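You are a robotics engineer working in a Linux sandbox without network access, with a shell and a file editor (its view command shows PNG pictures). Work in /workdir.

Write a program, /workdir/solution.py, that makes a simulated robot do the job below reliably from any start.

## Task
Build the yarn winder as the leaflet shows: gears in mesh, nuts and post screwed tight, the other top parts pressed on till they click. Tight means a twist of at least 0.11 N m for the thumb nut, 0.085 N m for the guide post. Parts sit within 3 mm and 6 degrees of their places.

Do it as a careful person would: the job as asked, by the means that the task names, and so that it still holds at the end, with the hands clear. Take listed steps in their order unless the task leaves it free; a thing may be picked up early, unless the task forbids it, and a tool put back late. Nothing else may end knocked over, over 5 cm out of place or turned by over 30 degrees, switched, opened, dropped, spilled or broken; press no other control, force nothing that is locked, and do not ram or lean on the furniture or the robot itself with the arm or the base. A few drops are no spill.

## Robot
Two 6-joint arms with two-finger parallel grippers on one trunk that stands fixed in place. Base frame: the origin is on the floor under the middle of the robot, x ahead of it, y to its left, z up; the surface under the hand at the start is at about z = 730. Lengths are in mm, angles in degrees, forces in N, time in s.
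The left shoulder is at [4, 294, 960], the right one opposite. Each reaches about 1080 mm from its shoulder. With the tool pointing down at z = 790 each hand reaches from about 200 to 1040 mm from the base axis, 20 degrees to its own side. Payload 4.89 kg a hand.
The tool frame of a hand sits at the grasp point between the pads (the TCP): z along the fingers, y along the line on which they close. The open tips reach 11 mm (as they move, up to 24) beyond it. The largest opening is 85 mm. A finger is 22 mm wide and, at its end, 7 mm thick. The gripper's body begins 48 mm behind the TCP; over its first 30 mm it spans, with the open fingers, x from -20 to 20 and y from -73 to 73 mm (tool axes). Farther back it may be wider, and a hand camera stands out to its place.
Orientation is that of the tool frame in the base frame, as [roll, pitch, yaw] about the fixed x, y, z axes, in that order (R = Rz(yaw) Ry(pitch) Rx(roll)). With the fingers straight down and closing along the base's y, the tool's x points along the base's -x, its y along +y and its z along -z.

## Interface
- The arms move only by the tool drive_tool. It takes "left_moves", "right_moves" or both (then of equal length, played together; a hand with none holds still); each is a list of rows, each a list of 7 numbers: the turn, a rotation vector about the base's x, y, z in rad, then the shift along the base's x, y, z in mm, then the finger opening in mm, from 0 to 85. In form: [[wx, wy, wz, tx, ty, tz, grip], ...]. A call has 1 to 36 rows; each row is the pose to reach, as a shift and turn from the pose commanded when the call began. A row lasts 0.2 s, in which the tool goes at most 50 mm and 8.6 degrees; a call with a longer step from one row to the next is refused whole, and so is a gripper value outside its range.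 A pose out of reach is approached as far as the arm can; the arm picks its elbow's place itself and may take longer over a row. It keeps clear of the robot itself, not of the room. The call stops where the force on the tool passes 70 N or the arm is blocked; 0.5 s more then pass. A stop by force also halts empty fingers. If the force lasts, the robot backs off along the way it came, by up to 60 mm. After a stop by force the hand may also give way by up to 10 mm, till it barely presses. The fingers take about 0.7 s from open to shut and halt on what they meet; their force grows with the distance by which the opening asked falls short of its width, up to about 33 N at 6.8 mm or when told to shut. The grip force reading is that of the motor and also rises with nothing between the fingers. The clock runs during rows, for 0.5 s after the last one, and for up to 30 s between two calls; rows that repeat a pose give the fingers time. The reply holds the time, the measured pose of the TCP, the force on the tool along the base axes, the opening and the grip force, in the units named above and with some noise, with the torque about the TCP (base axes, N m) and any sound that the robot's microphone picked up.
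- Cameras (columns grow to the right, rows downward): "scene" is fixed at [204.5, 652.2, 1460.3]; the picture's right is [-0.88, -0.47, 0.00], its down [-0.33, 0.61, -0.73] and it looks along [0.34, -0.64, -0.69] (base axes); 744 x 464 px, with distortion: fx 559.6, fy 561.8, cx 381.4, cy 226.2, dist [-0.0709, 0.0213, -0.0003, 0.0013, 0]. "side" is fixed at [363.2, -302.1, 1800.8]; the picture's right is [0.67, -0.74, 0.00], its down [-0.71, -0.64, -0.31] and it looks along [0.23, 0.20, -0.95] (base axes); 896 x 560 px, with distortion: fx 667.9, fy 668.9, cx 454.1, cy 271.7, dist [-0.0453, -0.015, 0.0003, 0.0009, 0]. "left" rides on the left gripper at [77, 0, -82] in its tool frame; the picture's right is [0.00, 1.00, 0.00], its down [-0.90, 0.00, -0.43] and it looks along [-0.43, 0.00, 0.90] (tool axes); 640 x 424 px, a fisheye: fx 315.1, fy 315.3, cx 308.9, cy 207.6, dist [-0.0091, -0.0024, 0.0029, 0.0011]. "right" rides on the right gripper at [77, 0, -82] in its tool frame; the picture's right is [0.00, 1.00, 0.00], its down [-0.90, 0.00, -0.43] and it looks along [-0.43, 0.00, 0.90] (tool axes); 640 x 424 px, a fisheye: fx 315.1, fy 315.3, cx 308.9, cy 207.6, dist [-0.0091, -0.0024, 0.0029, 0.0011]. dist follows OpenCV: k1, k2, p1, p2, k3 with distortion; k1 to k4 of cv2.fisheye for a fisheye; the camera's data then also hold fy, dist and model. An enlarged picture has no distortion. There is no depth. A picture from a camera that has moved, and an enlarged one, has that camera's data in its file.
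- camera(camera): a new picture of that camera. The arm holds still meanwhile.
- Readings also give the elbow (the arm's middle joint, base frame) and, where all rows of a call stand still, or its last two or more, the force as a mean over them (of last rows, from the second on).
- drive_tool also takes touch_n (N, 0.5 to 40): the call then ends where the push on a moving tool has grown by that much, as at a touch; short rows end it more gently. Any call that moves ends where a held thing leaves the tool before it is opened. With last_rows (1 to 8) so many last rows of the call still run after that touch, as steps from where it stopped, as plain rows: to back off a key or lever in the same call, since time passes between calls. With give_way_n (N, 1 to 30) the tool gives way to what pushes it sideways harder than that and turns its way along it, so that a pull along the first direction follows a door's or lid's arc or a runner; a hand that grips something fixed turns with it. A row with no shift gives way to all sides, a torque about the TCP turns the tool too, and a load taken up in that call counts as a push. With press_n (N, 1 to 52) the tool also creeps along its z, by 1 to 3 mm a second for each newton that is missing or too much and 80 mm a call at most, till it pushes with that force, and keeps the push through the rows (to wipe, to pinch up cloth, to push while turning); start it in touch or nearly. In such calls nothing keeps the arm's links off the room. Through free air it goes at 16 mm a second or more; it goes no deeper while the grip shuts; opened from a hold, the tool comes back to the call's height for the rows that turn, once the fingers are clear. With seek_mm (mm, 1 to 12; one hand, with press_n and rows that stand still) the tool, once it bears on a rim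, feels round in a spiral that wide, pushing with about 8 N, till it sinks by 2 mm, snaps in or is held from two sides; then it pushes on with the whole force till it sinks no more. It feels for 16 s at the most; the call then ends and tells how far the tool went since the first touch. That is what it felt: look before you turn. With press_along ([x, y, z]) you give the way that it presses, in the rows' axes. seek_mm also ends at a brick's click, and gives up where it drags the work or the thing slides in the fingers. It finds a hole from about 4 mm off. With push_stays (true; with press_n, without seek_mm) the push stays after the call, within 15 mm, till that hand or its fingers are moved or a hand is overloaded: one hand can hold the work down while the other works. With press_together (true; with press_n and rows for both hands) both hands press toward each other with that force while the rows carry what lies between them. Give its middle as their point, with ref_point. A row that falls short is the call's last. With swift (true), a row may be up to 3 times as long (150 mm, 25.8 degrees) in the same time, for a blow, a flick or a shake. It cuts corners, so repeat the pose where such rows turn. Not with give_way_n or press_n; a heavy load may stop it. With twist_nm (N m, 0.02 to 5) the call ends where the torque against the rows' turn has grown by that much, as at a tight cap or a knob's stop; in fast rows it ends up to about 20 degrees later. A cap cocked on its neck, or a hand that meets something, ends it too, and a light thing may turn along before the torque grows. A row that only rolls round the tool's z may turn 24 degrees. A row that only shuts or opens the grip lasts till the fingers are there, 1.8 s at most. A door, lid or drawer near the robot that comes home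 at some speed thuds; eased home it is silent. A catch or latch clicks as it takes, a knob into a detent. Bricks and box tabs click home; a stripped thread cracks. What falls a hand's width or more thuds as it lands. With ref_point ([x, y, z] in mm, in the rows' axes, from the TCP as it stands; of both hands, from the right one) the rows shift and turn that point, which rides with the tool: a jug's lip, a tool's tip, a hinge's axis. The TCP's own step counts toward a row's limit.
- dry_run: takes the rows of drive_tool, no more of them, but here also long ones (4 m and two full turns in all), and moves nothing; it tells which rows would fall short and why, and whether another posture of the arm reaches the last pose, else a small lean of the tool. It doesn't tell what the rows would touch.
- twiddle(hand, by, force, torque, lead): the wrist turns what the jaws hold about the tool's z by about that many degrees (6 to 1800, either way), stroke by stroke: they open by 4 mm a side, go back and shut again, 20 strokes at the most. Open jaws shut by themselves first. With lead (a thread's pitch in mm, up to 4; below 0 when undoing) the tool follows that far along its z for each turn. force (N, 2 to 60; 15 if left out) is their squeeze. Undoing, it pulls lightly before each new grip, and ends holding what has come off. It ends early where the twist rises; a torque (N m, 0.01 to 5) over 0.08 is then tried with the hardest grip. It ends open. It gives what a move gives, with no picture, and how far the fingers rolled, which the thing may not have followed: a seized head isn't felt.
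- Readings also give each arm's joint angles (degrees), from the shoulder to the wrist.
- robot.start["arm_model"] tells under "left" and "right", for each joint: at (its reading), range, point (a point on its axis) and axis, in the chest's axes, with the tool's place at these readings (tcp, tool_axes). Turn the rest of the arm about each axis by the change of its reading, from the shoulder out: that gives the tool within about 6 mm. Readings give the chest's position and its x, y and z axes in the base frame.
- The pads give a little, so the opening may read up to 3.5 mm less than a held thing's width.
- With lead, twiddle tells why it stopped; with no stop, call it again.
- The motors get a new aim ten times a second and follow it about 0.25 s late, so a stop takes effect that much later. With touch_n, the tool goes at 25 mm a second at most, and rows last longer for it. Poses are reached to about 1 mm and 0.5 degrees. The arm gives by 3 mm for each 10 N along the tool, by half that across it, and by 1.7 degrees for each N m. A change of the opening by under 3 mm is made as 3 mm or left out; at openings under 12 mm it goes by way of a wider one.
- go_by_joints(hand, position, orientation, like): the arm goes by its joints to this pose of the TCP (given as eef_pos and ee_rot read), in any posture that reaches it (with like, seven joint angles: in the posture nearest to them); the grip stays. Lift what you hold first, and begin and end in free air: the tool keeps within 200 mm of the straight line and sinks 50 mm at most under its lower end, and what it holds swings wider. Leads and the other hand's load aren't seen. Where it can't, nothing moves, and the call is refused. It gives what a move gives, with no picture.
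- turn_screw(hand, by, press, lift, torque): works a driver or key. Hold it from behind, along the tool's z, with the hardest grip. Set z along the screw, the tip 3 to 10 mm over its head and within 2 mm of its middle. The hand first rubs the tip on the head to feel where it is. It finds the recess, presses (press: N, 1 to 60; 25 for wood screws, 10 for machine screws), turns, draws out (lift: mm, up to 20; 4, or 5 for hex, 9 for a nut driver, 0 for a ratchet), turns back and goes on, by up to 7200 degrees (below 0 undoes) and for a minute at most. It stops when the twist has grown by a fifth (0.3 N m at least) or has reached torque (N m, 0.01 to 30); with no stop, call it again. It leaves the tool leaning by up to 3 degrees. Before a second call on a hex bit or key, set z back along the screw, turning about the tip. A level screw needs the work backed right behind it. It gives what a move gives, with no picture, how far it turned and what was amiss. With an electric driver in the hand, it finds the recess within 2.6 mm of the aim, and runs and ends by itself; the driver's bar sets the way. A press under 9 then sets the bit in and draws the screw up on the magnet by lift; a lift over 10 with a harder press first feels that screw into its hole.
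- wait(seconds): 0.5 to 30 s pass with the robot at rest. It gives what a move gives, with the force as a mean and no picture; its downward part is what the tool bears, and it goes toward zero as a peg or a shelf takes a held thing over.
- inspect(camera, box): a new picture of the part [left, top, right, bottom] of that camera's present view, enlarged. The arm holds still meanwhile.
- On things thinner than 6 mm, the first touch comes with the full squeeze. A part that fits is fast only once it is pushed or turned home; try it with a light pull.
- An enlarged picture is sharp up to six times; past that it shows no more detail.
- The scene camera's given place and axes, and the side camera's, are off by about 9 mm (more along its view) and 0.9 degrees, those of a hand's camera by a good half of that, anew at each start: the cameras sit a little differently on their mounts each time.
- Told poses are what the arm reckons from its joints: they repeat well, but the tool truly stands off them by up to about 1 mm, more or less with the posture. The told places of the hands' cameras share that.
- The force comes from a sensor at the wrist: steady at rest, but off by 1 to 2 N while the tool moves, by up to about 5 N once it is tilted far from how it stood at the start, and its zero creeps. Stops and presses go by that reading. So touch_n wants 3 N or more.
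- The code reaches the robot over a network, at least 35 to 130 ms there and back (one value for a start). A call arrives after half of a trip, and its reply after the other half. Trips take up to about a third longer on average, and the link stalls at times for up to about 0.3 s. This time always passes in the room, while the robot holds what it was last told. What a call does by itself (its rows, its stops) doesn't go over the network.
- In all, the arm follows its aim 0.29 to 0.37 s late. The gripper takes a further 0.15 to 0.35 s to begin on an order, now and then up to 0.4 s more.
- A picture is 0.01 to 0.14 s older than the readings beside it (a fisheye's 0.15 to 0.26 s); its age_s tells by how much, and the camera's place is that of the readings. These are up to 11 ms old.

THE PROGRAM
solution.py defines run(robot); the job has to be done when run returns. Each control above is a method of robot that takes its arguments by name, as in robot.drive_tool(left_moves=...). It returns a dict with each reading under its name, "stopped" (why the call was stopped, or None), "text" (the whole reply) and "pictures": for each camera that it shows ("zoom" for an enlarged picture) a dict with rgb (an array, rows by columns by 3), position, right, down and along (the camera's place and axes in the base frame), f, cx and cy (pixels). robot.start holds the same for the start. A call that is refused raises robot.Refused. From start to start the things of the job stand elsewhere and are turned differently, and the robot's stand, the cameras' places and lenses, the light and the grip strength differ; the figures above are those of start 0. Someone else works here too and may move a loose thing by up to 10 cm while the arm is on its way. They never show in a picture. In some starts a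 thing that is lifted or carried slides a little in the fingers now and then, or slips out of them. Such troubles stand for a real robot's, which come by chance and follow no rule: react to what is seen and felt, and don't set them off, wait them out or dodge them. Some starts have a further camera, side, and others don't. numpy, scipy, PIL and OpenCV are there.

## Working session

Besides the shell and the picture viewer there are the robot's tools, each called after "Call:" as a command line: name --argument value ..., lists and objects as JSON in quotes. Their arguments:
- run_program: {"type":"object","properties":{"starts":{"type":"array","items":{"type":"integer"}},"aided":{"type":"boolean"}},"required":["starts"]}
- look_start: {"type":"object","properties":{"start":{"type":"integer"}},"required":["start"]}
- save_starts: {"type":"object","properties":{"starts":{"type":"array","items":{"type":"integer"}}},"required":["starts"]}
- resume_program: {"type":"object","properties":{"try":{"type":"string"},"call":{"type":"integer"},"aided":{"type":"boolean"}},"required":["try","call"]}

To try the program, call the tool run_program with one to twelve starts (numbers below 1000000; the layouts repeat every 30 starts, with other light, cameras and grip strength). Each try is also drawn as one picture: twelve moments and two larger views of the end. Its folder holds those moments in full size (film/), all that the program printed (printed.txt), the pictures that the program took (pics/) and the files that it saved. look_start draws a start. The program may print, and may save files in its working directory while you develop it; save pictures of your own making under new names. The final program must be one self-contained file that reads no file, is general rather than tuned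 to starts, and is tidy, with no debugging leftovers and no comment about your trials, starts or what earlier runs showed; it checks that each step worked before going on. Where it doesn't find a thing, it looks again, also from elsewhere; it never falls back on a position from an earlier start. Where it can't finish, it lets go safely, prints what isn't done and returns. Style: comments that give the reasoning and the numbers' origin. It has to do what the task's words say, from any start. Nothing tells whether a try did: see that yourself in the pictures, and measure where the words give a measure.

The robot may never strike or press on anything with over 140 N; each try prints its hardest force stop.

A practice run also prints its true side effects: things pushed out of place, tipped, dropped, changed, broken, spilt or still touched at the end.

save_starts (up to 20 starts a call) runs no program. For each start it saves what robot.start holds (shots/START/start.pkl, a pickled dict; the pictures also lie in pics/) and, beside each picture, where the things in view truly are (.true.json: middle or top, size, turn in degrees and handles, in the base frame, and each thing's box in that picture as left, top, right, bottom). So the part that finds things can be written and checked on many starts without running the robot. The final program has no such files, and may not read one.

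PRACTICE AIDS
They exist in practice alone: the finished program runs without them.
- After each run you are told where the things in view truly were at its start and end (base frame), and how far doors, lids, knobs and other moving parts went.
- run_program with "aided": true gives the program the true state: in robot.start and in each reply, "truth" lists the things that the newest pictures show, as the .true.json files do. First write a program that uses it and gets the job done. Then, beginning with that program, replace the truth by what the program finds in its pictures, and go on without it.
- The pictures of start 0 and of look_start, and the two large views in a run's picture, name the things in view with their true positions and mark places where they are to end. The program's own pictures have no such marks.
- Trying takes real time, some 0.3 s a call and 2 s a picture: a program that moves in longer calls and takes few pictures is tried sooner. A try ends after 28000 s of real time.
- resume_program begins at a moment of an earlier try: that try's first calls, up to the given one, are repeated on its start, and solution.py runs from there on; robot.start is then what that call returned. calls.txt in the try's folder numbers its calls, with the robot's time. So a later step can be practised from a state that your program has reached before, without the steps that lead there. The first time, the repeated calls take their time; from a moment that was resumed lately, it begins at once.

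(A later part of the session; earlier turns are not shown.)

```bash
cd /workdir && cat dev/src/60_survey.py
```

```text
# ---------------------------------------------------------------------------------------------
# Finding what lies on the table
# ---------------------------------------------------------------------------------------------
def find_leaflet(view, base):
    """The leaflet's pose, or None: its board is looked for anywhere behind the base."""
    # Its print has bolder edges than its white rim, so only the loss of the table's green counts.
    _, colour, seen = top_view(view, base.p[2] - BASE_THICK, 250, 5.0)
    greenness = cv2.GaussianBlur(view.colour - table_colour(colour[seen]), (0, 0), 1.0)[..., 1:].sum(-1)
    view = copy.copy(view)
    view.edges = np.clip(greenness, 0.02, 0.11)[..., None] * np.float32([2, 2, 2])
    poses = [base @ Pose([x, y, -BASE_THICK], turn(Z, yaw))
             for x in (160, 210, 260) for y in range(-90, 181, 30) for yaw in range(-8, 9, 2)]
    score, pose = search(view, LEAFLET, poses, 28, 3.0)[0]
    return refine(view, LEAFLET, pose, motions([9 * X, 9 * Y], [2 * Z]), 8.0)[0] if score > 0.2 else None


def table_edge(views, base, outward, hidden):
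    """How far from the base's middle the table ends, along one of the base's axes; 800 at the most."""
    reach, run = np.arange(200, 800, 2.0), np.arange(-300, 301, 6.0)
    points = base @ (reach[:, None, None] * outward + run[:, None] * np.cross(Z, outward) - BASE_THICK * Z)
    steps = []
    for view in views:
        colour = cv2.blur(sample(view.edges, view.project(points)), (5, 1))
        seen = view.shows(points, 2) & ~behind(points, view.cam.p, hidden, 10)
        steps.append(np.where(seen[4:] & seen[:-4], np.linalg.norm(colour[4:] - colour[:-4], axis=-1), -1))
    # The edge is the first line out from the base along which nearly everything changes colour.
    lines = np.array([np.percentile(row[row >= 0], 25) if (row >= 0).sum() > 30 else 0 for row in np.hstack(steps)])
    return float(reach[2 + np.argmax(lines > 0.07)]) if lines.max() > 0.07 else 800.0


class Spot:
    """A patch of a picture that isn't the table's colour, as it lies on the table."""

    def __init__(self, view, points, colours):
        self.view = view
        (x, y), size, angle = cv2.minAreaRect(points[:, :2].astype(np.float32))
        self.frame, self.size = Pose([x, y, points[0, 2]], turn(Z, angle)), np.array(size) + 2
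        self.colour = np.median(colours, axis=0)


def mismatch(colour, kind):
    """How unlike a kind's colour this one is, both less the table's; under 1 is alike."""
    # Glare mixes white into a colour, most of all on brass.
    glare = np.linspace(0, 0.7 if kind is NUT else 0.25, 8)[:, None]
    tints = kind.colour + glare * (np.array([0.5, 0.08, 0.05]) - kind.colour)
    return np.linalg.norm((colour[..., None, :] - tints) / [0.55, 0.14, 0.17], axis=-1).min(-1)


def off_table(contrast, slack):
    """Where a colour, less the table's, can't be the table: sun and shade shift that between warm
    and cold, but leave it green."""
    greenness, warmth = contrast[..., 1] + contrast[..., 2], contrast[..., 1] - contrast[..., 2]
    return (np.abs(greenness) > 0.07 * slack) | (np.abs(warmth) > 0.24 * slack)


def find_spots(view, table, hidden, reach=420, grain=2.0):
    """All spots in a picture, apart from what the `hidden` blocks cover."""
    points, colour, seen = top_view(view, table + 8, reach, grain)
    seen &= ~behind(points, view.cam.p, hidden, 3)
    if seen.sum() < 500:
        return []
    colour = cv2.GaussianBlur(colour - table_colour(colour[seen]), (0, 0), 0.8)
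    contrast = colour
    for slack in (1.3, 1.0, 1.0):
        odd = seen & off_table(contrast, slack)
        bare = cv2.erode((seen & ~odd).astype(np.float32), np.ones((3, 3)))
        around = cv2.GaussianBlur(np.dstack([colour * bare[..., None], bare]), (0, 0), 24 / grain)
        contrast = colour - around[..., :3] / (around[..., 3:] + 1e-3)
    odd = cv2.morphologyEx(odd.astype(np.uint8), cv2.MORPH_OPEN, np.ones((2, 2)))
    count, labels = cv2.connectedComponents(cv2.morphologyEx(odd, cv2.MORPH_CLOSE, np.ones((3, 3))))
    patches = (labels == label for label in range(1, count))
    return [Spot(view, points[patch], contrast[patch]) for patch in patches if patch.sum() * grain ** 2 > 50]


def rolled(pose, span, count):
    """So many poses, turned about this one's axis by up to half the span either way."""
    return [pose @ Pose([0, 0, 0], turn(Z, a)) for a in (np.arange(count) - count // 2) * span / count]


def centred(kind, middle, R):
    return Pose(middle - R @ kind.shape.middle, R)


def resting(kind, point, lying, step):
    """The poses that a part can have with its middle over a point of the surface that bears it."""
    if not lying:
        return rolled(Pose(point), kind.period, 12 if kind is EYE else 6 if kind.period < 360 else 1)
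    tilt, height = kind.rest
    return [centred(kind, point + height * Z, turn(Z, a) @ turn(Y, tilt))
            for a in np.arange(0, 180 if kind.even else 360, step)]


def settled(kind, pose, point):
    """Of the poses in which a part rests over a point of the table, the one turned most like this."""
    axis, height = np.sign(pose.axis[2]) * Z, kind.height / 2
    if kind.lies(pose):
        axis, height = turn(Z, heading(pose.axis)) @ turn(Y, kind.rest[0]) @ Z, kind.rest[1]
    return centred(kind, point + height * Z, spin(swing(pose.axis, axis)) @ pose.R)


def propose(spot, table, kinds, hidden):
    """What a spot may be: (kind, pose) for each kind and way of resting that has its colour and size."""
    view, found = spot.view, []
    grain = max(0.5, 1 / view.px_per_mm(spot.frame.p))
    for kind in (kind for kind in kinds if mismatch(spot.colour, kind) < 1.4):
        for lying in (False, True) if kind.rest else (False,):
            height = kind.rest[1] if lying else kind.height / 2
            point = view.on_plane(view.project(spot.frame.p), table + height) - height * Z
            poses = resting(kind, point, lying, 12)
            # The kind's outline, laid on the spot's plane, has to be about as long as the spot.
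            outline = view.on_plane(view.project(poses[0] @ kind.surface), spot.frame.p[2])
            length = max(cv2.minAreaRect(outline[:, :2].astype(np.float32))[1])
            if 0.4 < spot.size.max() / length < 1.45:
                reach = 5 + max(0.0, length - spot.size.max()) / 2
                found.append((kind, search(view, kind.shape, poses, reach, grain, hidden)[0][1]))
    return found


def likeness(view, kind, pose, hidden):
    """How well a picture bears out a part in this pose, from 0 to 1; None if it doesn't show the place."""
    middle = pose @ kind.shape.middle
    inside = pose @ (kind.surface * [0.7, 0.7, 0.8] + kind.shape.middle / 5)
    shown = view.shows(inside, 2) & ~behind(inside, view.cam.p, hidden, 0)
    if shown.mean() < 0.7:
        return None
    around = np.vstack([circle(max(kind.radius, kind.height / 2) + gap, 0, 5)[0] for gap in (15, 35)]) + middle
    table = table_colour(sample(view.colour, view.project(around[view.shows(around, 2)])))
    colour = np.median(sample(view.colour, view.project(inside[shown])), axis=0) - table
    edges = search(view, kind.shape, [pose], 2.5, max(0.5, 1 / view.px_per_mm(middle)), hidden)[0][0]
    return edges / (1 + 0.3 * mismatch(colour, kind) ** 3)


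def find_crank(view, pose, step):
    """The large gear's pose, turned by a multiple of `step` so that its crank pin is where it is seen."""
    def rating(pin):
        # The pin has edges, and its top is the one bright thing on that circle that isn't red.
        brightness, redness, _ = sample(view.colour, view.project(pin @ circle(1.5, 30, 1)[0])).mean(0)
        return search(view, CRANK_PIN, [pin], 0.4, 0.4)[0][0] + (brightness - redness) / 4

    return max(rolled(pose, 360, 360 // step), key=lambda gear: rating(gear @ Pose(CRANK)))


def fit_resting(view, kind, point, reach, hidden):
    """The exact pose of a part near a point of the surface that bears it."""
    results = []
    for lying in (False, True) if kind.rest else (False,):
        found = search(view, kind.shape, resting(kind, point, lying, 8), reach, 0.7, hidden)
        # A lying part looks much the same end for end, so the best pose of either way is tried.
        reverse = [item for item in found if item[1].axis @ found[0][1].axis < 0]
        for _, pose in found[:1] + reverse[:1]:
            turns = [5 * Z] if lying or len(found) > 1 else []
            if lying and kind is EYE:
                # Its ring needn't lie level.
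                poses = [roll.turned(turn(Z, yaw), pose @ kind.shape.middle)
                         for roll in rolled(pose, 90, 9) for yaw in (-6, -3, 0, 3, 6)]
                pose = search(view, kind.shape, poses, 4, 0.4, hidden)[0][1]
                turns.append(8 * pose.axis)
            results.append(refine(view, kind.shape, pose, motions([3 * X, 3 * Y, 0.3 * Z], turns), 1.5, hidden))
    pose = max(results, key=lambda item: item[1])[0]
    # The teeth leave the large gear's turn open by multiples of 12 degrees.
    return find_crank(view, pose, 12) if kind is LARGE else pose


def fit_held(view, kind, pose):
    """The pose of a part between the pads, last known as `pose`, and the share of contour seen."""
    x, y, z = view.tool.R.T
    middle = pose @ kind.shape.middle
    twist = [3 * pose.axis] if kind.period < 360 else []

    def fitted(poses):
        found = search(view, kind.shape, poses, 2.0, 0.4)[0][1]
        if kind.period < 360:
            found = search(view, kind.shape, rolled(found, min(kind.period, 64), 15), 2.5, 0.3)[0][1]
        return refine(view, kind.shape, found, motions([0.5 * x, 0.5 * y, 0.5 * z], [y] + twist), 0.6)

    # Mostly it sits as it did. Else its weight has drawn it down or swung it about the line between the pads.
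    best, support = fitted([pose])
    rating = support + 0.05
    for drops in ((0, 2, 4), (6, 8, 10, 12)):
        slid, seen = fitted([pose.turned(turn(y, tilt), middle) + -drop * Z
                             for drop in drops for tilt in range(-20, 21, 4)])
        shift = slid @ kind.shape.middle - middle
        # A shift along the line of sight hardly shows, so a flaw of the model can feign it.
        doubt = 0.015 * abs(shift @ unit(middle - view.cam.p))
        print("   same", round(support, 2), "slid", round(seen, 2), (shift @ view.tool.R).round(1), round(doubt, 2))  # dev
        if seen - doubt > rating:
            best, support, rating = slid, seen, seen - doubt
    return best, support


def fit_mounted(view, kind, seated, rise, hidden):
    """The pose of a part on its pin, up to `rise` over its seat, and the share of contour seen."""
    twist = [3 * Z] if kind.period < 360 else []
    poses = [pose + height * Z for height in np.arange(-1, rise)
             for pose in rolled(seated, min(kind.period, 40), 9 if twist else 1)]
    # The pin sets the part's place to 0.5 mm, so the slant of the view tells its height.
    pose = search(view, kind.shape, poses, 0.3, 0.3, hidden)[0][1]
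    pose = Pose([*seated.p[:2], pose.p[2]], pose.R)
    return refine(view, kind.shape, pose, motions([0.2 * X, 0.2 * Y, 2 * Z], twist), 0.8, hidden)


def colour_hull(views, kind, base, hidden):
    """The likeliest middles of a part on or by the winder: where all views show its colour."""
    axes = [np.arange(low, high, 4.0) for low, high in zip([*BASE_LOW - 40, -16], [*BASE_HIGH + 40, 110])]
    points = base @ np.stack(np.meshgrid(*axes, indexing="ij"), -1)
    hits, looks = np.zeros((2, *points.shape[:3]))
    for view in views:
        _, colour, shown = top_view(view, base.p[2] - BASE_THICK, 300, 6.0)
        contrast = cv2.GaussianBlur(view.colour - table_colour(colour[shown]), (0, 0), 1.2)
        alike = (mismatch(contrast, kind) < 1.3) & off_table(contrast, 1.0)
        seen = view.shows(points) & ~behind(points, view.cam.p, hidden, 0)
        hits += seen * sample(alike.astype(np.float32), view.project(points))
        looks += seen
    hull = gaussian_filter((hits / (looks + 1)) ** 3, max(kind.radius, kind.height / 2) / 8)
    peaks = hull == maximum_filter(hull, 7)
    peaks &= hull > hull.max() / 4
    return points[peaks][np.argsort(-hull[peaks])[:4]]


def borne_out(views, kind, pose, hidden):
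    """A part's likeness over those of the views that show its place from above; None if none does."""
    scores = [likeness(view, kind, pose, hidden) for view in views if unit(view.cam.p - pose.p)[2] > 0.6]
    scores = [score for score in scores if score is not None]
    return sum(scores) / (len(scores) + 0.3) if scores else None


def triangulate(views, kind, pose, reach, hidden):
    """The pose shifted to where the rays meet along which the views see the part."""
    weights, pulls = 0.01 * np.eye(3), np.zeros(3)
    for view in views:
        score, seen = search(view, kind.shape, [pose], reach, 1.0, hidden)[0]
        ray = unit(seen @ kind.shape.middle - view.cam.p)
        across = score ** 3 * (np.eye(3) - np.outer(ray, ray))
        weights, pulls = weights + 10 * across, pulls + 10 * across @ (seen.p - pose.p)
    return pose + np.linalg.solve(weights, pulls)


def fit_perched(views, kind, base, hidden):
    """(score, pose) of a part that has dropped onto the winder, where it may lean any way."""
    def rating(pose):
        return borne_out(views, kind, pose, hidden) or 0

    turns = [turn(Z, a) @ turn(Y, tilt) for tilt in range(0, 181 if kind is NUT else 121 if kind.rest else 61, 15)
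             for a in np.linspace(0, 360, 1 + int(24 * np.sin(np.radians(tilt))), False)]
    count, found = 4 if kind.period < 360 else 1, []
    for middle in colour_hull(views, kind, base, hidden):
        poses = [pose for R in turns for pose in rolled(centred(kind, middle, R), kind.period, count)]
        for view in [view for view in views if likeness(view, kind, poses[0], hidden) is not None][:3]:
            found += [triangulate(views, kind, pose, 8, hidden)
                      for _, pose in search(view, kind.shape, poses, 6 + kind.height / 6, 1.0)[:2]]
    results = [(0.0, base)]
    for pose in sorted(found, key=rating)[-4:]:
        for reach in (5, 2.5):
            for view in views:
                pose = refine(view, kind.shape, pose, motions(np.eye(3), 3 * np.eye(3)), 2.0, hidden)[0]
            pose = triangulate(views, kind, pose, reach, hidden)
        results.append((rating(pose), pose))
    score, pose = max(results, key=lambda item: item[0])
    return score, find_crank(views[0], pose, 12) if kind is LARGE else pose


def flipped(kind, pose):
    """The pose of the part end for end in the same place."""
    return pose @ Pose(kind.height * Z, turn(X, 180))


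def twins(kind, pose, step):
    """The poses, turned about its axis, in which a part looks as in this one; a round one's by `step`."""
    return rolled(pose, 360, 1 if kind is LARGE else round(360 / (kind.period % 360 or step)))


class Thing:
    """One part of the kit."""
    mounted = False
    perched = False     # it has dropped onto the winder
    tried = False       # an even part has been tried on its pin, so that its top end is known

    def __init__(self, kind, pose):
        self.kind, self.pose = kind, pose

    @property
    def middle(self):
        return self.pose @ self.kind.shape.middle

    @property
    def upright(self):
        return self.pose.axis[2] > 0.9

    @property
    def lying(self):
        return self.kind.lies(self.pose)

    def balls(self):
        points = self.pose @ self.kind.surface
        return np.c_[points, np.zeros(len(points))]

    def blocks(self):
        blocks = [column(self.pose, *cylinder) for cylinder in self.kind.bulk]
        if self.kind is LARGE:
            blocks.append(column(self.pose @ Pose(CRANK), 4, 10, 30))
        return blocks


class Bench:
    """What is known of the table and the things on it."""

    def __init__(self, base, leaflet, right, near):
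        self.base, self.table = base, base.p[2] - BASE_THICK
        self.things, self.strangers = [], []
        self.winder = [block(base, [*BASE_LOW, -BASE_THICK], [*BASE_HIGH, 0])]
        self.pins = [column(base @ Pose(tip * [1, 1, 0]), 4, 0, tip[2])
                     for name, tip in PINS.items() if name != "crank pin"]
        # The leaflet's stand is loose, so it gets 6 mm more all round for the error of its fit.
        wide = BOARD_WIDE / 2 + 6
        self.row = (base.inv() @ leaflet.p)[0]
        rear = self.row + FOOT_DEEP + 10
        self.room = [block(leaflet @ BOARD, [-6, -wide, -6], [40, wide, BOARD_LONG + 6]),
                     block(leaflet, [0, -wide, 0], [FOOT_DEEP + 6, wide, 8]),
                     block(leaflet, [130, -wide, 0], [FOOT_DEEP + 6, wide, 230]),
                     # Beyond the table's right edge and behind the leaflet there may be walls.
                     block(base, [-2000, -2000, -800], [2000, -right, 2000]),
                     block(base, [rear, -2000, -800], [2000, 2000, 2000])]
        self.floor = block(base, [-2000, -2000, -40], [10 - near, 2000, -8])
        self.limits = np.array([-near, -right]), np.array([rear, 2000])

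    def fixed(self):
        """Blocks for the base with all that is on it."""
        mounted = [row for thing in self.things if thing.mounted for row in thing.blocks()]
        return self.winder + self.pins + mounted

    def obstacles(self, *apart):
        loose = [row for thing in self.things if thing not in apart for row in thing.blocks()]
        return self.winder + self.pins + loose + self.room + self.strangers

    def spots(self, view, reach=420):
        return find_spots(view, self.table, self.fixed() + self.room + [self.floor], reach)

    def loose(self, kind):
        return [thing for thing in self.things if thing.kind is kind and not thing.mounted]

    def missing(self, kind):
        return kind.count - sum(thing.kind is kind for thing in self.things)

    def take_stock(self, views):
        """Match the spots in these views with the parts that are still missing; gives the spots."""
        wanted = {kind: self.missing(kind) for kind in KINDS}
        spots = [spot for view in views for spot in self.spots(view)]
        hidden, ranked = self.fixed() + self.room, []
        for spot in spots:
            for kind, pose in propose(spot, self.table, [kind for kind in KINDS if wanted[kind]], hidden):
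                if any(other.kind is kind and np.linalg.norm(other.pose.p - pose.p) < 3 for _, other in ranked):
                    continue
                # One picture can mislead (glare whitens brass, a slant view lays a tall part down).
                score = borne_out(views, kind, pose, hidden) or 0
                # Other kits have like parts, but farther from this base.
                far = max(0.0, np.linalg.norm(pose.p - self.base.p) - 430)
                ranked.append((score - far / 500, Thing(kind, pose)))
        # Large parts come first among equals, as a detail of one can look like a small part.
        for score, thing in sorted(ranked, key=lambda item: -item[0] * item[1].kind.height ** 0.1):
            taken = [row for other in self.things for row in other.blocks()] + self.strangers
            if score > 0.15 and wanted[thing.kind] and clearance(thing.balls(), taken) > 0 \
                    and all(clearance(other.balls(), thing.blocks()) > 0 for other in self.things):
                self.things.append(thing)
                wanted[thing.kind] -= 1
        return spots

    def revise(self, views):
        """Strike the loose parts that these views show to be gone, and take stock anew."""
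        for thing in [thing for thing in self.things if not thing.mounted and not thing.perched]:
            score = borne_out(views, thing.kind, thing.pose, self.fixed() + self.room)
            if score is not None and score < 0.15:
                print("struck", thing.kind.name, round(score, 2), TRUTH(thing.kind, thing.pose))  # dev
                self.things.remove(thing)
        self.take_stock(views)

    def note_strangers(self, spots):
        """Keep the spots that are no part of the kit as obstacles."""
        self.strangers = []
        known = [row for thing in self.things for row in thing.blocks()]
        for spot in spots:
            if spot.size.min() > 13 and not behind(spot.frame.p[None], spot.view.cam.p, known, 6)[0]:
                # Strange things are low, but for those in a row with the leaflet: other leaflets.
                tall = (self.base.inv() @ spot.frame.p)[0] > self.row + 20 and spot.size.max() > 90
                self.strangers.append(block(spot.frame, [*(-spot.size / 2), -8], [*(spot.size / 2), 280 if tall else 35]))
```

```bash
cd /workdir && cat dev/src/70_plan.py
```

```text
# ---------------------------------------------------------------------------------------------
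# Planning: where the hand takes a part, where it sets it down, and the way between
# ---------------------------------------------------------------------------------------------
PAD = 11.0          # half the width of a finger
SKIM = 1.6          # the fingertips stay this far over the table, whose height is known to 1 mm
BACK = 50.0         # the hand draws back this far from a part that it has set down
HOVER = 65.0        # the hand looks at a part from this far short of it


Way = collections.namedtuple("Way", "about pitch shift endwise", defaults=(0, False))


class Grasp:
    """A hold on a part. The hand is turned `about` the part's axis, pitched off that axis and
    shifted along its own x; `endwise` puts the pads on the two ends of a lying part."""

    def __init__(self, kind, pose, way, slack, table):
        upright, self.way = not kind.lies(pose), way
        if upright:
            frame, (self.width, height) = pose, kind.grip
            if pose.axis[2] < 0:
                frame, height = flipped(kind, pose), 2
            if kind not in (LARGE, EYE):
                # Turns count from the base's edges, so that some hold runs right along them.
                frame = frame @ Pose([0, 0, 0], turn(Z, -heading(frame.R[:, 0])))
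        elif way.endwise:
            frame, self.width, height = pose @ Pose(kind.shape.middle, turn(X, 90)), kind.height, 0
        else:
            # The part's roll about its own axis is of no account.
            frame = Pose(pose.p, turn(Z, heading(pose.axis)) @ turn(Y, angle_between(pose.axis, Z)))
            height = kind.side
        R = frame.R @ turn(Z, way.about) @ turn(Y, way.pitch) @ DOWN
        tip = frame @ (height * Z) + way.shift * R[:, 0]
        sine, cosine = abs(np.sin(np.radians(way.pitch))), abs(np.cos(np.radians(way.pitch)))
        if not upright and not way.endwise:
            crossing = height + way.shift / (R[:, 0] @ pose.axis)
            self.width = 2 * kind.shape.radius_at(crossing + np.linspace(-PAD, PAD, 23) / sine).max()
        self.opening = min(self.width + slack, 85)
        # How much lower than their middle the slanting fingertips (7 mm thick) end.
        dip = PAD * abs(R[2, 0]) + (self.opening / 2 + 7) * abs(R[2, 1])
        if upright:
            # A slanting pad meets a low part with its lower corner.
            inward = min(1.0, abs(way.pitch) / 50) * PAD * R[:, 0] * np.sign(R[2, 0])
            tip, self.sound = tip + inward * [1, 1, 0] + dip * Z, True
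        else:
            # As deep as the table allows, or 8 mm past the axis; the pads must reach past it.
            rise = (tip - frame.p - (tip - frame.p) @ frame.axis * frame.axis)[2]
            depth = min((tip[2] - table - SKIM - dip) / -R[2, 2], 8 + rise / -R[2, 2] + 11 * cosine)
            tip = tip + depth * R[:, 2]
            self.sound = depth * sine - rise + PAD * cosine > 2.5 and self.width > 15
        self.tool = Pose(tip - fingertip(self.width) * R[:, 2], R)
        self.hold = self.tool.inv() @ pose

    @property
    def hover(self):
        return self.tool + -HOVER * self.tool.axis


class Planner:
    """Collision checks for one arm, with the parts in `apart` taken off the table."""

    def __init__(self, bench, arm, other, *apart):
        self.bench, self.arm, self.table = bench, arm, arm.table
        self.blocks, self.known = np.array(bench.obstacles(*apart)), {}
        # The idle arm is parked by the time that this one comes near.
        self.tall = np.array([*bench.room, column(Pose(other.park.p), 110, -30, 500)])

    def gap(self, tool, opening, load=None):
        """Room left round the hand, its load and the arm; below 0 if the pose can't be had."""
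        arm = posture(self.arm.side, tool)
        if arm is None:
            return -np.inf
        hand = placed(tool, hand_balls(round(opening)))
        if (hand[:, 2] - hand[:, 3]).min() < self.table + SKIM - 0.7:
            return -np.inf
        if load is not None:
            hand = np.vstack([hand, placed(tool, load)])
        links = min(clearance(arm[1], self.blocks), clearance(arm[1], self.tall),
                    (arm[1][:, 2] - arm[1][:, 3]).min() - self.table)
        return min(clearance(hand, self.blocks), links - 5)

    def cost(self, poses, opening):
        """What speaks against working in these poses: little room, a wound-up wrist, a long reach."""
        room = np.inf
        for pose in poses:
            room = min(room, self.gap(pose, opening))
            if room < 1.5:
                return np.inf
        roll = posture(self.arm.side, poses[0])[0]
        reach = np.linalg.norm((poses[0].p - SHOULDER * [1, self.arm.side, 1])[:2])
        return 12 / min(room, 20) + (roll / 140) ** 4 + abs(roll) / 500 + (reach / 900) ** 4

    def grasps(self, kind, pose, ways):
        """The feasible ones of these ways as (cost, grasp), the best first."""
        found, lowest = [], (pose @ kind.surface)[:, 2].min()
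        for way in ways:
            for slack, penalty in ((14, 0), (8, 1.5), (5, 4)):
                grasp = Grasp(kind, pose, way, slack, lowest if lowest > self.table + 5 else self.table)
                halfway = grasp.tool + -20 * grasp.tool.axis
                cost = self.cost([grasp.tool, halfway, grasp.hover], grasp.opening) if grasp.sound else np.inf
                if cost < np.inf:
                    found.append((cost + penalty + 8 * abs(grasp.tool.R[2, 1]) + abs(way.shift) / 8, grasp))
                    break
        return sorted(found, key=lambda item: item[0])

    def setting_down(self, grasp, pose):
        """The cost of leaving a part, held so, on the table in this pose."""
        tool = pose @ grasp.hold.inv()
        # Fingertips that reach lower than the part touch first, and it drops the last few mm.
        hand = placed(tool, hand_balls(round(grasp.opening)))
        tool = tool + np.clip(self.table + SKIM - (hand[:, 2] - hand[:, 3]).min(), 1, 7) * Z
        clear = tool + -BACK * tool.axis
        turning = np.linalg.norm(tool.R - grasp.tool.R) / 10
        return self.cost([tool, tool + 25 * Z, clear, clear + 60 * Z], grasp.opening) + turning

    def detours(self, start, goal):
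        """Corners of ways to try: the straight one, then ever higher and wider ones, then random ones."""
        yield [goal]
        shoulder, top = SHOULDER * [1, self.arm.side, 1], max(start.p[2], goal.p[2])
        for rise, back in sorted(itertools.product((0, 15, 35, 60, 100, 150, 220), (0, 70, 160, 280)), key=sum):
            lifted = [Pose([*pose.p[:2], top + rise], pose.R) for pose in (start, goal)]
            drawn = [pose + back * unit((shoulder - pose.p) * [1, 1, 0]) for pose in lifted]
            # At arm's length the hand can only rise as it draws back.
            lifted = [pose if posture(self.arm.side, pose) else None for pose in lifted]
            yield [pose for pose in (lifted[0], *(drawn if back else ()), lifted[1], goal) if pose]
        chance = np.random.default_rng(0)
        for _ in range(120):
            out = [pose + (chance.normal(25 * Z, 25) - chance.uniform(0, 90) * pose.axis) for pose in (start, goal)]
            middle = Pose(chance.normal((start.p + goal.p + shoulder) / 3 + 40 * Z, 70),
                          turn(Z, lean_and_yaw((start, goal)[chance.integers(2)].R)[1]) @ DOWN)
            if all(posture(self.arm.side, pose) for pose in (*out, middle)):
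                yield [out[0], middle, out[1], goal]

    def route(self, start, goal, opening, load=None):
        """Corners of the lowest free way to the goal; None if there is none.

        A low way keeps a part's fall short if it slips."""
        ends = [(self.gap(pose, opening, load), pose.p) for pose in (start, goal)]
        # 12 mm of room allow for cut corners; near the ends there needn't be more than they have.
        for room, growth in ((12, 0.15), (8, 0.05), (4, 0.02)):
            for corners in self.detours(start, goal):
                poses = [pose for a, b in zip([start] + corners, corners)
                         for pose in glide(self.arm.side, a, b, 12, 6)]
                poses = [pose for first in range(7) for pose in poses[first::7]]      # a coarse pass first
                if all(self.gap(pose, opening, load) >= min(room, *(
                        max(gap, -3) - 1 + growth * np.linalg.norm(pose.p - p) for gap, p in ends)) for pose in poses):
                    return corners
        return None

    def free_places(self, near):
        """Bare places on the table in front of the base, the roomy ones near that point first."""
        base, low = self.bench.base, self.bench.limits[0]
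        places = [base @ [x, y, -BASE_THICK] for x in np.arange(-125, low[0] + 90, -40) for y in range(-280, 400, 40)]
        rated = []
        for place in places:
            place[2] = self.table
            room = clearance(np.r_[place + 10 * Z, 0][None], self.blocks)
            if room > 55:
                rated.append((np.linalg.norm(place - near) - 4 * min(room, 95), place))
        return [place for _, place in sorted(rated, key=lambda item: item[0])]


def ways_to_hold(thing, purpose):
    """Lists of ways to "mount", "stand", "lay" or just "shift" a part, the plain ones first."""
    kind = thing.kind
    if not thing.lying:
        # No finger may come down on the crank pin or on the eye's ring.
        turns = [about for about in range(0, 360, 15) if kind not in (LARGE, EYE)
                 or abs(wrap(about - 90 * (kind is EYE), 180)) <= 45]
        if purpose != "shift":
            return [[Way(about, 58 if purpose == "lay" else 0) for about in turns]]
        return [[Way(*way) for way in itertools.product(turns, (0, 14, -14, 26, -26, 38), shifts)]
                for shifts in ([0], [-5, 5])]
    if purpose == "stand":
        # The hand leans 32 degrees to the part's top end and ends 58 degrees the other way, camera
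        # uppermost: that shares the quarter turn so that neither camera nor body meets the table.
        return [[Way(180, 58)]]

    def ways(rolls, shifts, endwise=False):
        return [Way(about + roll, sign * pitch, sign * shift, endwise) for about, sign in ((180, 1), (0, -1))
                for roll in rolls for pitch in (90, 76, 104, 62, 118, 50, 130) for shift in shifts]

    ends = kind.side - np.array([3, kind.height - 5])
    return [ways([0], [0]), ways([11, -11, 20, -20], [0]) + ways([0, 11, -11], [*ends, *-ends])
            + (ways([0, 8, -8], [0, -5, 5], True) if kind.height < 83 else [])]
```

```bash
cd /workdir && sed -n 1,300p dev/src/80_build.py
```

```text
# ---------------------------------------------------------------------------------------------
# The job
# ---------------------------------------------------------------------------------------------
class Step:
    """One part's place on the base; heights are those of its underside over the base's top.

    seat: where it is home. entry: where it meets its pin, by default that pin's tip.
    rest: how far over the seat its thread or catch stops it. short: how far over it the hand stops.
    yaw: its turn, where that matters. torque: for a screwed part. click: for a pressed one."""

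    def __init__(self, kind, pin, seat, entry=None, rest=0, short=0, yaw=0, torque=None, click=False):
        self.kind, self.pin, self.place = kind, pin, np.r_[PINS[pin][:2], seat]
        self.length = (entry or PINS[pin][2]) - seat        # of its way down the pin
        self.rest, self.short, self.yaw, self.torque, self.click = rest + short, short, yaw, torque, click
        self.name = f"{kind.name} on the {pin}"

    def poses(self, base):
        """All the poses of the part that are right."""
        return twins(self.kind, base @ Pose(self.place, turn(Z, self.yaw)), 15)


# The leaflet's steps in its order. It shows the crank pointing outward, which puts a tooth of the
# large gear on the line of the axles; the middle gear then needs a gap there, and the small a tooth.
# The seats follow from the parts' heights and from the shoulders on the axles.
STEPS = [Step(SPACER, "right axle", 0), Step(SPACER, "middle axle", 0),
         Step(SPACER, "tall axle", 0, short=9),         # the palm would meet the axle's tip
         Step(SMALL, "tall axle", 10, yaw=-90), Step(MIDDLE, "middle axle", 10, yaw=-80),
         Step(LARGE, "right axle", 10, yaw=-90),
         Step(NUT, "middle axle", 33.3, rest=6, torque=0.11), Step(NUT, "right axle", 33.3, rest=6, torque=0.11),
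         Step(PLATTER, "tall axle", 50, rest=2, click=True),
         Step(NUT, "tall axle", 67.5, rest=6, torque=0.11),
         Step(POST, "front stud", 0, rest=4, torque=0.085),
         Step(SPOOL, "rear pin", 0, rest=3, click=True),
         Step(EYE, "front stud", 71, 81, rest=3, yaw=90, click=True),
         Step(CONE, "tall axle", 54, 80, rest=3, click=True),
         Step(HANDLE, "crank pin", 20, rest=3, click=True)]

# Where the survey's pictures are taken from: the tool's place in the base's frame, and its pitch.
STATIONS = {"left": [(-190, 50, 15), (-190, 310, 15), (60, 340, 0)],
            "right": [(-190, -260, 15), (60, -280, 0), (60, 10, 0)]}
ATTEMPTS = 12       # setbacks that one step may meet before the job is given up


class Builder:
    def __init__(self, robot):
        self.arms = [Arm(robot, "left"), Arm(robot, "right")]
        self.bench = None
        self.lost = []          # parts that have gone from where they were last known
        self.chance = np.random.default_rng(0)
        self.spread = 0.0       # how far the places to look from are varied, once a look has failed

    def other(self, arm):
        return self.arms[arm is self.arms[0]]

    def planner(self, arm, *apart):
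        return Planner(self.bench, arm, self.other(arm), *apart, arm.held)

    # -- Moving ---------------------------------------------------------------------------------
    def park(self, arm):
        if np.linalg.norm(arm.tool.p - arm.park.p) > 5:
            self.travel(arm, arm.park)

    def may_go(self, arm, pose):
        return self.planner(arm).gap(pose, 85) > 10 if self.bench else posture(arm.side, pose)

    def travel(self, arm, goal):
        """Move the hand to a pose by a free way. Before the survey all poses lie high over the table."""
        corners = [goal]
        if self.bench:
            load = placed(arm.hold, Thing(arm.held.kind, Pose([0, 0, 0])).balls()) if arm.held else None
            corners = self.planner(arm).route(arm.tool, goal, arm.opening, load)
        if corners is None:
            raise Setback("there is no free way for the hand")
        if arm.move(*corners):
            raise Setback(f"the hand was stopped on its way: {arm.reply['stopped']}")

    def go(self, arm, goal):
        self.park(self.other(arm))
        self.travel(arm, goal)

    def effort(self, arm, pose):
        """What it costs to get there, and after setbacks a random share, so that other ways get tried."""
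        effort = np.linalg.norm(arm.tool.p - pose.p) / 1000 + np.linalg.norm(arm.tool.R - pose.R) / 10
        return effort + self.chance.uniform(0, self.spread / 40)

    # -- Getting to know the bench --------------------------------------------------------------
    def elsewhere(self):
        """A shift for a place to look from: aside, back or up, never toward the leaflet."""
        x, y, z = self.chance.uniform(-1, 1, 3) * self.spread
        return np.array([-abs(x), y, abs(z) / 2])

    def find_winder(self):
        """The base's rough pose, from where the left hand is or else from places along the table."""
        arm = self.arms[0]
        for y in (None, -100, 100, -250, 250):
            if y is not None:
                self.go(arm, Pose([520, y, 1080] + self.elsewhere(), turn(Y, 15) @ DOWN))
            base = find_base(arm.look())
            if base:
                return base
        raise Setback("the winder's base isn't to be seen")

    def views_of_base(self, arm, base):
        centre, views = base @ [-15, 10, 0], []
        inward = unit((SHOULDER * [1, arm.side, 1] - centre) * [1, 1, 0])
        for yaw, pitch, distance, shift in CALIBRATION:
            aim = centre + shift * Y + self.elsewhere() / 2
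            poses = [aimed(aim + back * inward, distance, yaw, pitch) for back in (0, 40, 80, 120)]
            for pose in [pose for pose in poses if self.may_go(arm, pose)][:1]:
                self.go(arm, pose)
                views.append(arm.look(centre, 175))
        return views

    def calibrate(self, arm, base):
        views = self.views_of_base(arm, base)
        mount, base, scatter, count = solve_mount(views, base)
        print("cal", arm.name, (CAMERA.inv() @ mount).p.round(1), base.p.round(1), round(heading(base.R[:, 0]), 2), round(scatter, 2), count)  # dev
        if scatter > 0.5 or count < 14:
            raise Setback(f"the {arm.name} camera's pictures of the base don't agree")
        arm.mount, arm.base = mount, base

    def overview(self, arm):
        views = []
        for x, y, pitch in STATIONS[arm.name]:
            place = arm.base @ [x, y, 290] + self.elsewhere()
            poses = [Pose(place - back * X, turn(Y, pitch - back / 10) @ DOWN) for back in (0, 50, 100, 150)]
            for pose in [pose for pose in poses if self.may_go(arm, pose)][:1]:
                self.go(arm, pose)
                views.append(arm.look())
        return views

    def survey(self):
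        """Calibrate both cameras on the base, and find the leaflet, the table's edges and the parts."""
        base, views = self.find_winder(), []
        for arm in self.arms:
            if arm.base is None:
                self.calibrate(arm, base)
            views += self.overview(arm)
        base = self.arms[0].base
        leaflet = find_leaflet(views[-1], base) or find_leaflet(views[0], base)
        if leaflet is None:
            raise Setback("the leaflet isn't to be seen")
        unbounded = Bench(base, leaflet, 2000, 2000)
        edges = [table_edge(views, base, way, unbounded.room[:3] + unbounded.winder) for way in (-Y, -X)]
        self.bench = Bench(base, leaflet, *edges)
        self.bench.note_strangers(self.bench.take_stock(views))
        print("stock", edges, [k.name for k in KINDS if self.bench.missing(k)], [(t.kind.name, t.middle.round().tolist(), bool(t.upright)) for t in self.bench.things])  # dev

    def viewpoint(self, point, distance):
        """Bring an open hand to where its camera looks down on a point; gives the arm."""
        options, screens = [], self.bench.room + self.bench.fixed()
        for arm in self.arms:
            planner = self.planner(arm)
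            for yaw, pitch in itertools.product(range(-150, 181, 30), (20, 5, -10, -22)):
                pose = aimed(point, distance, yaw, pitch)
                if not behind(point[None] + 5 * Z, (pose @ CAMERA).p, screens, 8)[0]:
                    cost = planner.cost([pose], 85) + abs(pitch - 20) / 25 + self.effort(arm, pose)
                    options.append((cost, arm, pose))
        cost, arm, pose = min(options, key=lambda item: item[0], default=(np.inf, None, None))
        if cost == np.inf:
            raise Setback("there is no place to look from")
        self.go(arm, pose)
        if arm.asked < 85:
            arm.jaws(85)
        return arm

    def lose(self, thing, why):
        """Strike a part from the stock, so that it will be looked for."""
        self.bench.things.remove(thing)
        self.lost.append(thing)
        raise Setback(f"the {thing.kind.name} {why}")

    def locate(self, arm, thing):
        """Measure a loose part from where the hand is."""
        if thing.perched:
            return
        kind, before = thing.kind, thing.pose
        view = arm.look(thing.middle, max(kind.radius, kind.height / 2) + 24)
        hidden = self.bench.fixed() + self.bench.room
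        pose = fit_resting(view, kind, np.r_[thing.middle[:2], arm.table], 14, hidden)
        score = likeness(view, kind, pose, hidden) or 0
        print("locate", kind.name, arm.name, (pose @ kind.shape.middle).round(1), round(score, 2), TRUTH(kind, pose))  # dev
        if score < 0.3:
            DEBUG(view, kind.shape, pose, "lost")  # dev
            self.lose(thing, "isn't where it was")
        if kind.even and pose.axis @ before.axis < 0:
            pose = flipped(kind, pose)
        thing.pose = min(twins(kind, pose, 1), key=lambda twin: np.linalg.norm(twin.R - before.R))
        change, sight = thing.middle - before @ kind.shape.middle, unit(thing.middle - view.cam.p) * [1, 1, 0]
        if thing.lying and np.linalg.norm(change) < 5:
            # The more a view slants, the less it tells of distance: there the earlier look stands.
            thing.pose = thing.pose + -(change @ sight) * sight

    def look_for(self, kind, near):
        """Find a part again: round the place where it was, all over the table, and on the winder."""
        bench = self.bench

        def nearby():
            with contextlib.suppress(Setback):
                bench.revise([self.viewpoint(np.r_[near[:2], bench.table + 110], 240).look()])

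        def all_over():
            views = [view for arm in self.arms for view in self.overview(arm)]
            bench.things, bench.strangers = [thing for thing in bench.things if thing.mounted], []
            bench.note_strangers(bench.take_stock(views))

        def on_winder():
            arm = self.arms[int(self.spread / 25 + (near[1] < bench.base.p[1])) % 2]
            views = self.views_of_base(arm, arm.base)
            score, pose = fit_perched(views, kind, arm.base, bench.fixed())
            PERCHED(self, arm, views, kind, score, pose)  # dev
            if score > 0.3:
                # Taken a little too high, it keeps the fingertips off what it rests on.
                bench.things.append(Thing(kind, pose + 1.5 * Z))
                bench.things[-1].perched = True
            bench.revise(views)

        for arm in self.arms:
            arm.jaws(85)
        over_winder = clearance(np.r_[near[:2], bench.table, 0][None], bench.winder) < 40
        for look in (on_winder, nearby, all_over) if over_winder else (nearby, all_over, on_winder):
            if bench.missing(kind):
                look()
        print("looked for", kind.name, [k.name for k in KINDS if self.bench.missing(k)], [t.middle.round().tolist() for t in self.bench.things if t.kind is kind])  # dev

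    # -- Choosing what to do with a part --------------------------------------------------------
    def seating(self, planner, step, hold, width):
        """The cheapest (cost, pose of the part) in which a hand that holds it so can seat it."""
        options = []
        for pose in step.poses(planner.arm.base):
            tool = pose @ hold.inv()
            key = round(heading(tool.R[:, 0]) / 3)
            if key not in planner.known:
                rises = np.linspace(step.short, step.length + 8, 4)
                planner.known[key] = planner.cost([tool + rise * Z for rise in rises], width + 10)
            options.append((planner.known[key], pose))
        return min(options, key=lambda item: item[0])

    def plan_mount(self, thing, step):
        """(cost, arm, grasp, pose) to put an upright part straight on its place, or None."""
        options = []
        for arm in self.arms:
            planner = self.planner(arm, thing)
            for cost, grasp in planner.grasps(thing.kind, thing.pose, ways_to_hold(thing, "mount")[0]):
                more, pose = self.seating(planner, step, grasp.hold, grasp.width)
                turning = np.linalg.norm((pose @ grasp.hold.inv()).R - grasp.tool.R) / 10
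                options.append((cost + more + turning + self.effort(arm, grasp.hover), arm, grasp, pose))
        return min((o for o in options if o[0] < np.inf), key=lambda item: item[0], default=None)

    def plan_move(self, thing, purpose, useful):
        """(cost, arm, grasp, pose) to set a part down where `useful` says that it can go on from."""
        def unturned(grasp, place):
            tipped = thing.pose.turned(turn(grasp.tool.R[:, 1], -90 if purpose == "lay" else 0))
            return Pose(place) if purpose == "stand" else settled(thing.kind, tipped, place)

        ends = [thing.pose]
        if purpose == "stand" and thing.kind.even and not thing.tried:
            ends.append(flipped(thing.kind, thing.pose))
        for ways in ways_to_hold(thing, purpose):
            options = []
            for arm, pose in itertools.product(self.arms, ends):
                planner = self.planner(arm, thing)
                options += [(cost + 3 * (grasp.tool.axis[2] + 1) + self.effort(arm, grasp.hover), planner, grasp)
                            for cost, grasp in planner.grasps(thing.kind, pose, ways)]
            for cost, planner, grasp in sorted(options, key=lambda item: item[0])[:6]:
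                for place in planner.free_places((thing.middle + self.bench.base.p) / 2)[:12]:
                    targets = [unturned(grasp, place).turned(turn(Z, yaw), place) for yaw in range(0, 360, 20)]
                    rated = [(planner.setting_down(grasp, target), target) for target in targets]
                    for more, target in sorted(rated, key=lambda item: item[0])[:8]:
                        if more < 6 and useful(target):
                            return cost + more, planner.arm, grasp, target
        return None

    def plan(self, thing, step):
        """The next move that brings a part nearer to its place: its purpose, arm, grasp and goal.

        An upright part is mounted, a lying one is first stood up on the table, and one that stands
        on its head is first laid down. If it can't be taken for that, it is shifted to a better place."""
        def from_there(planning):
            def useful(pose):
                now, thing.pose = thing.pose, pose
                plan = planning()
                thing.pose = now
                return plan is not None and plan[0] < 7
            return useful

        def mount():
            return self.plan_mount(thing, step)

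        def stand():
            return self.plan_move(thing, "stand", from_there(mount))

        def lay():
            return self.plan_move(thing, "lay", from_there(stand))

        purpose, direct = ("mount", mount) if thing.upright else ("stand", stand) if thing.lying else ("lay", lay)
        plan = None if thing.perched else direct()
        if plan is None:
            purpose, plan = "shift", self.plan_move(thing, "shift", lambda pose: thing.perched or from_there(direct)(pose))
        if plan is None:
```

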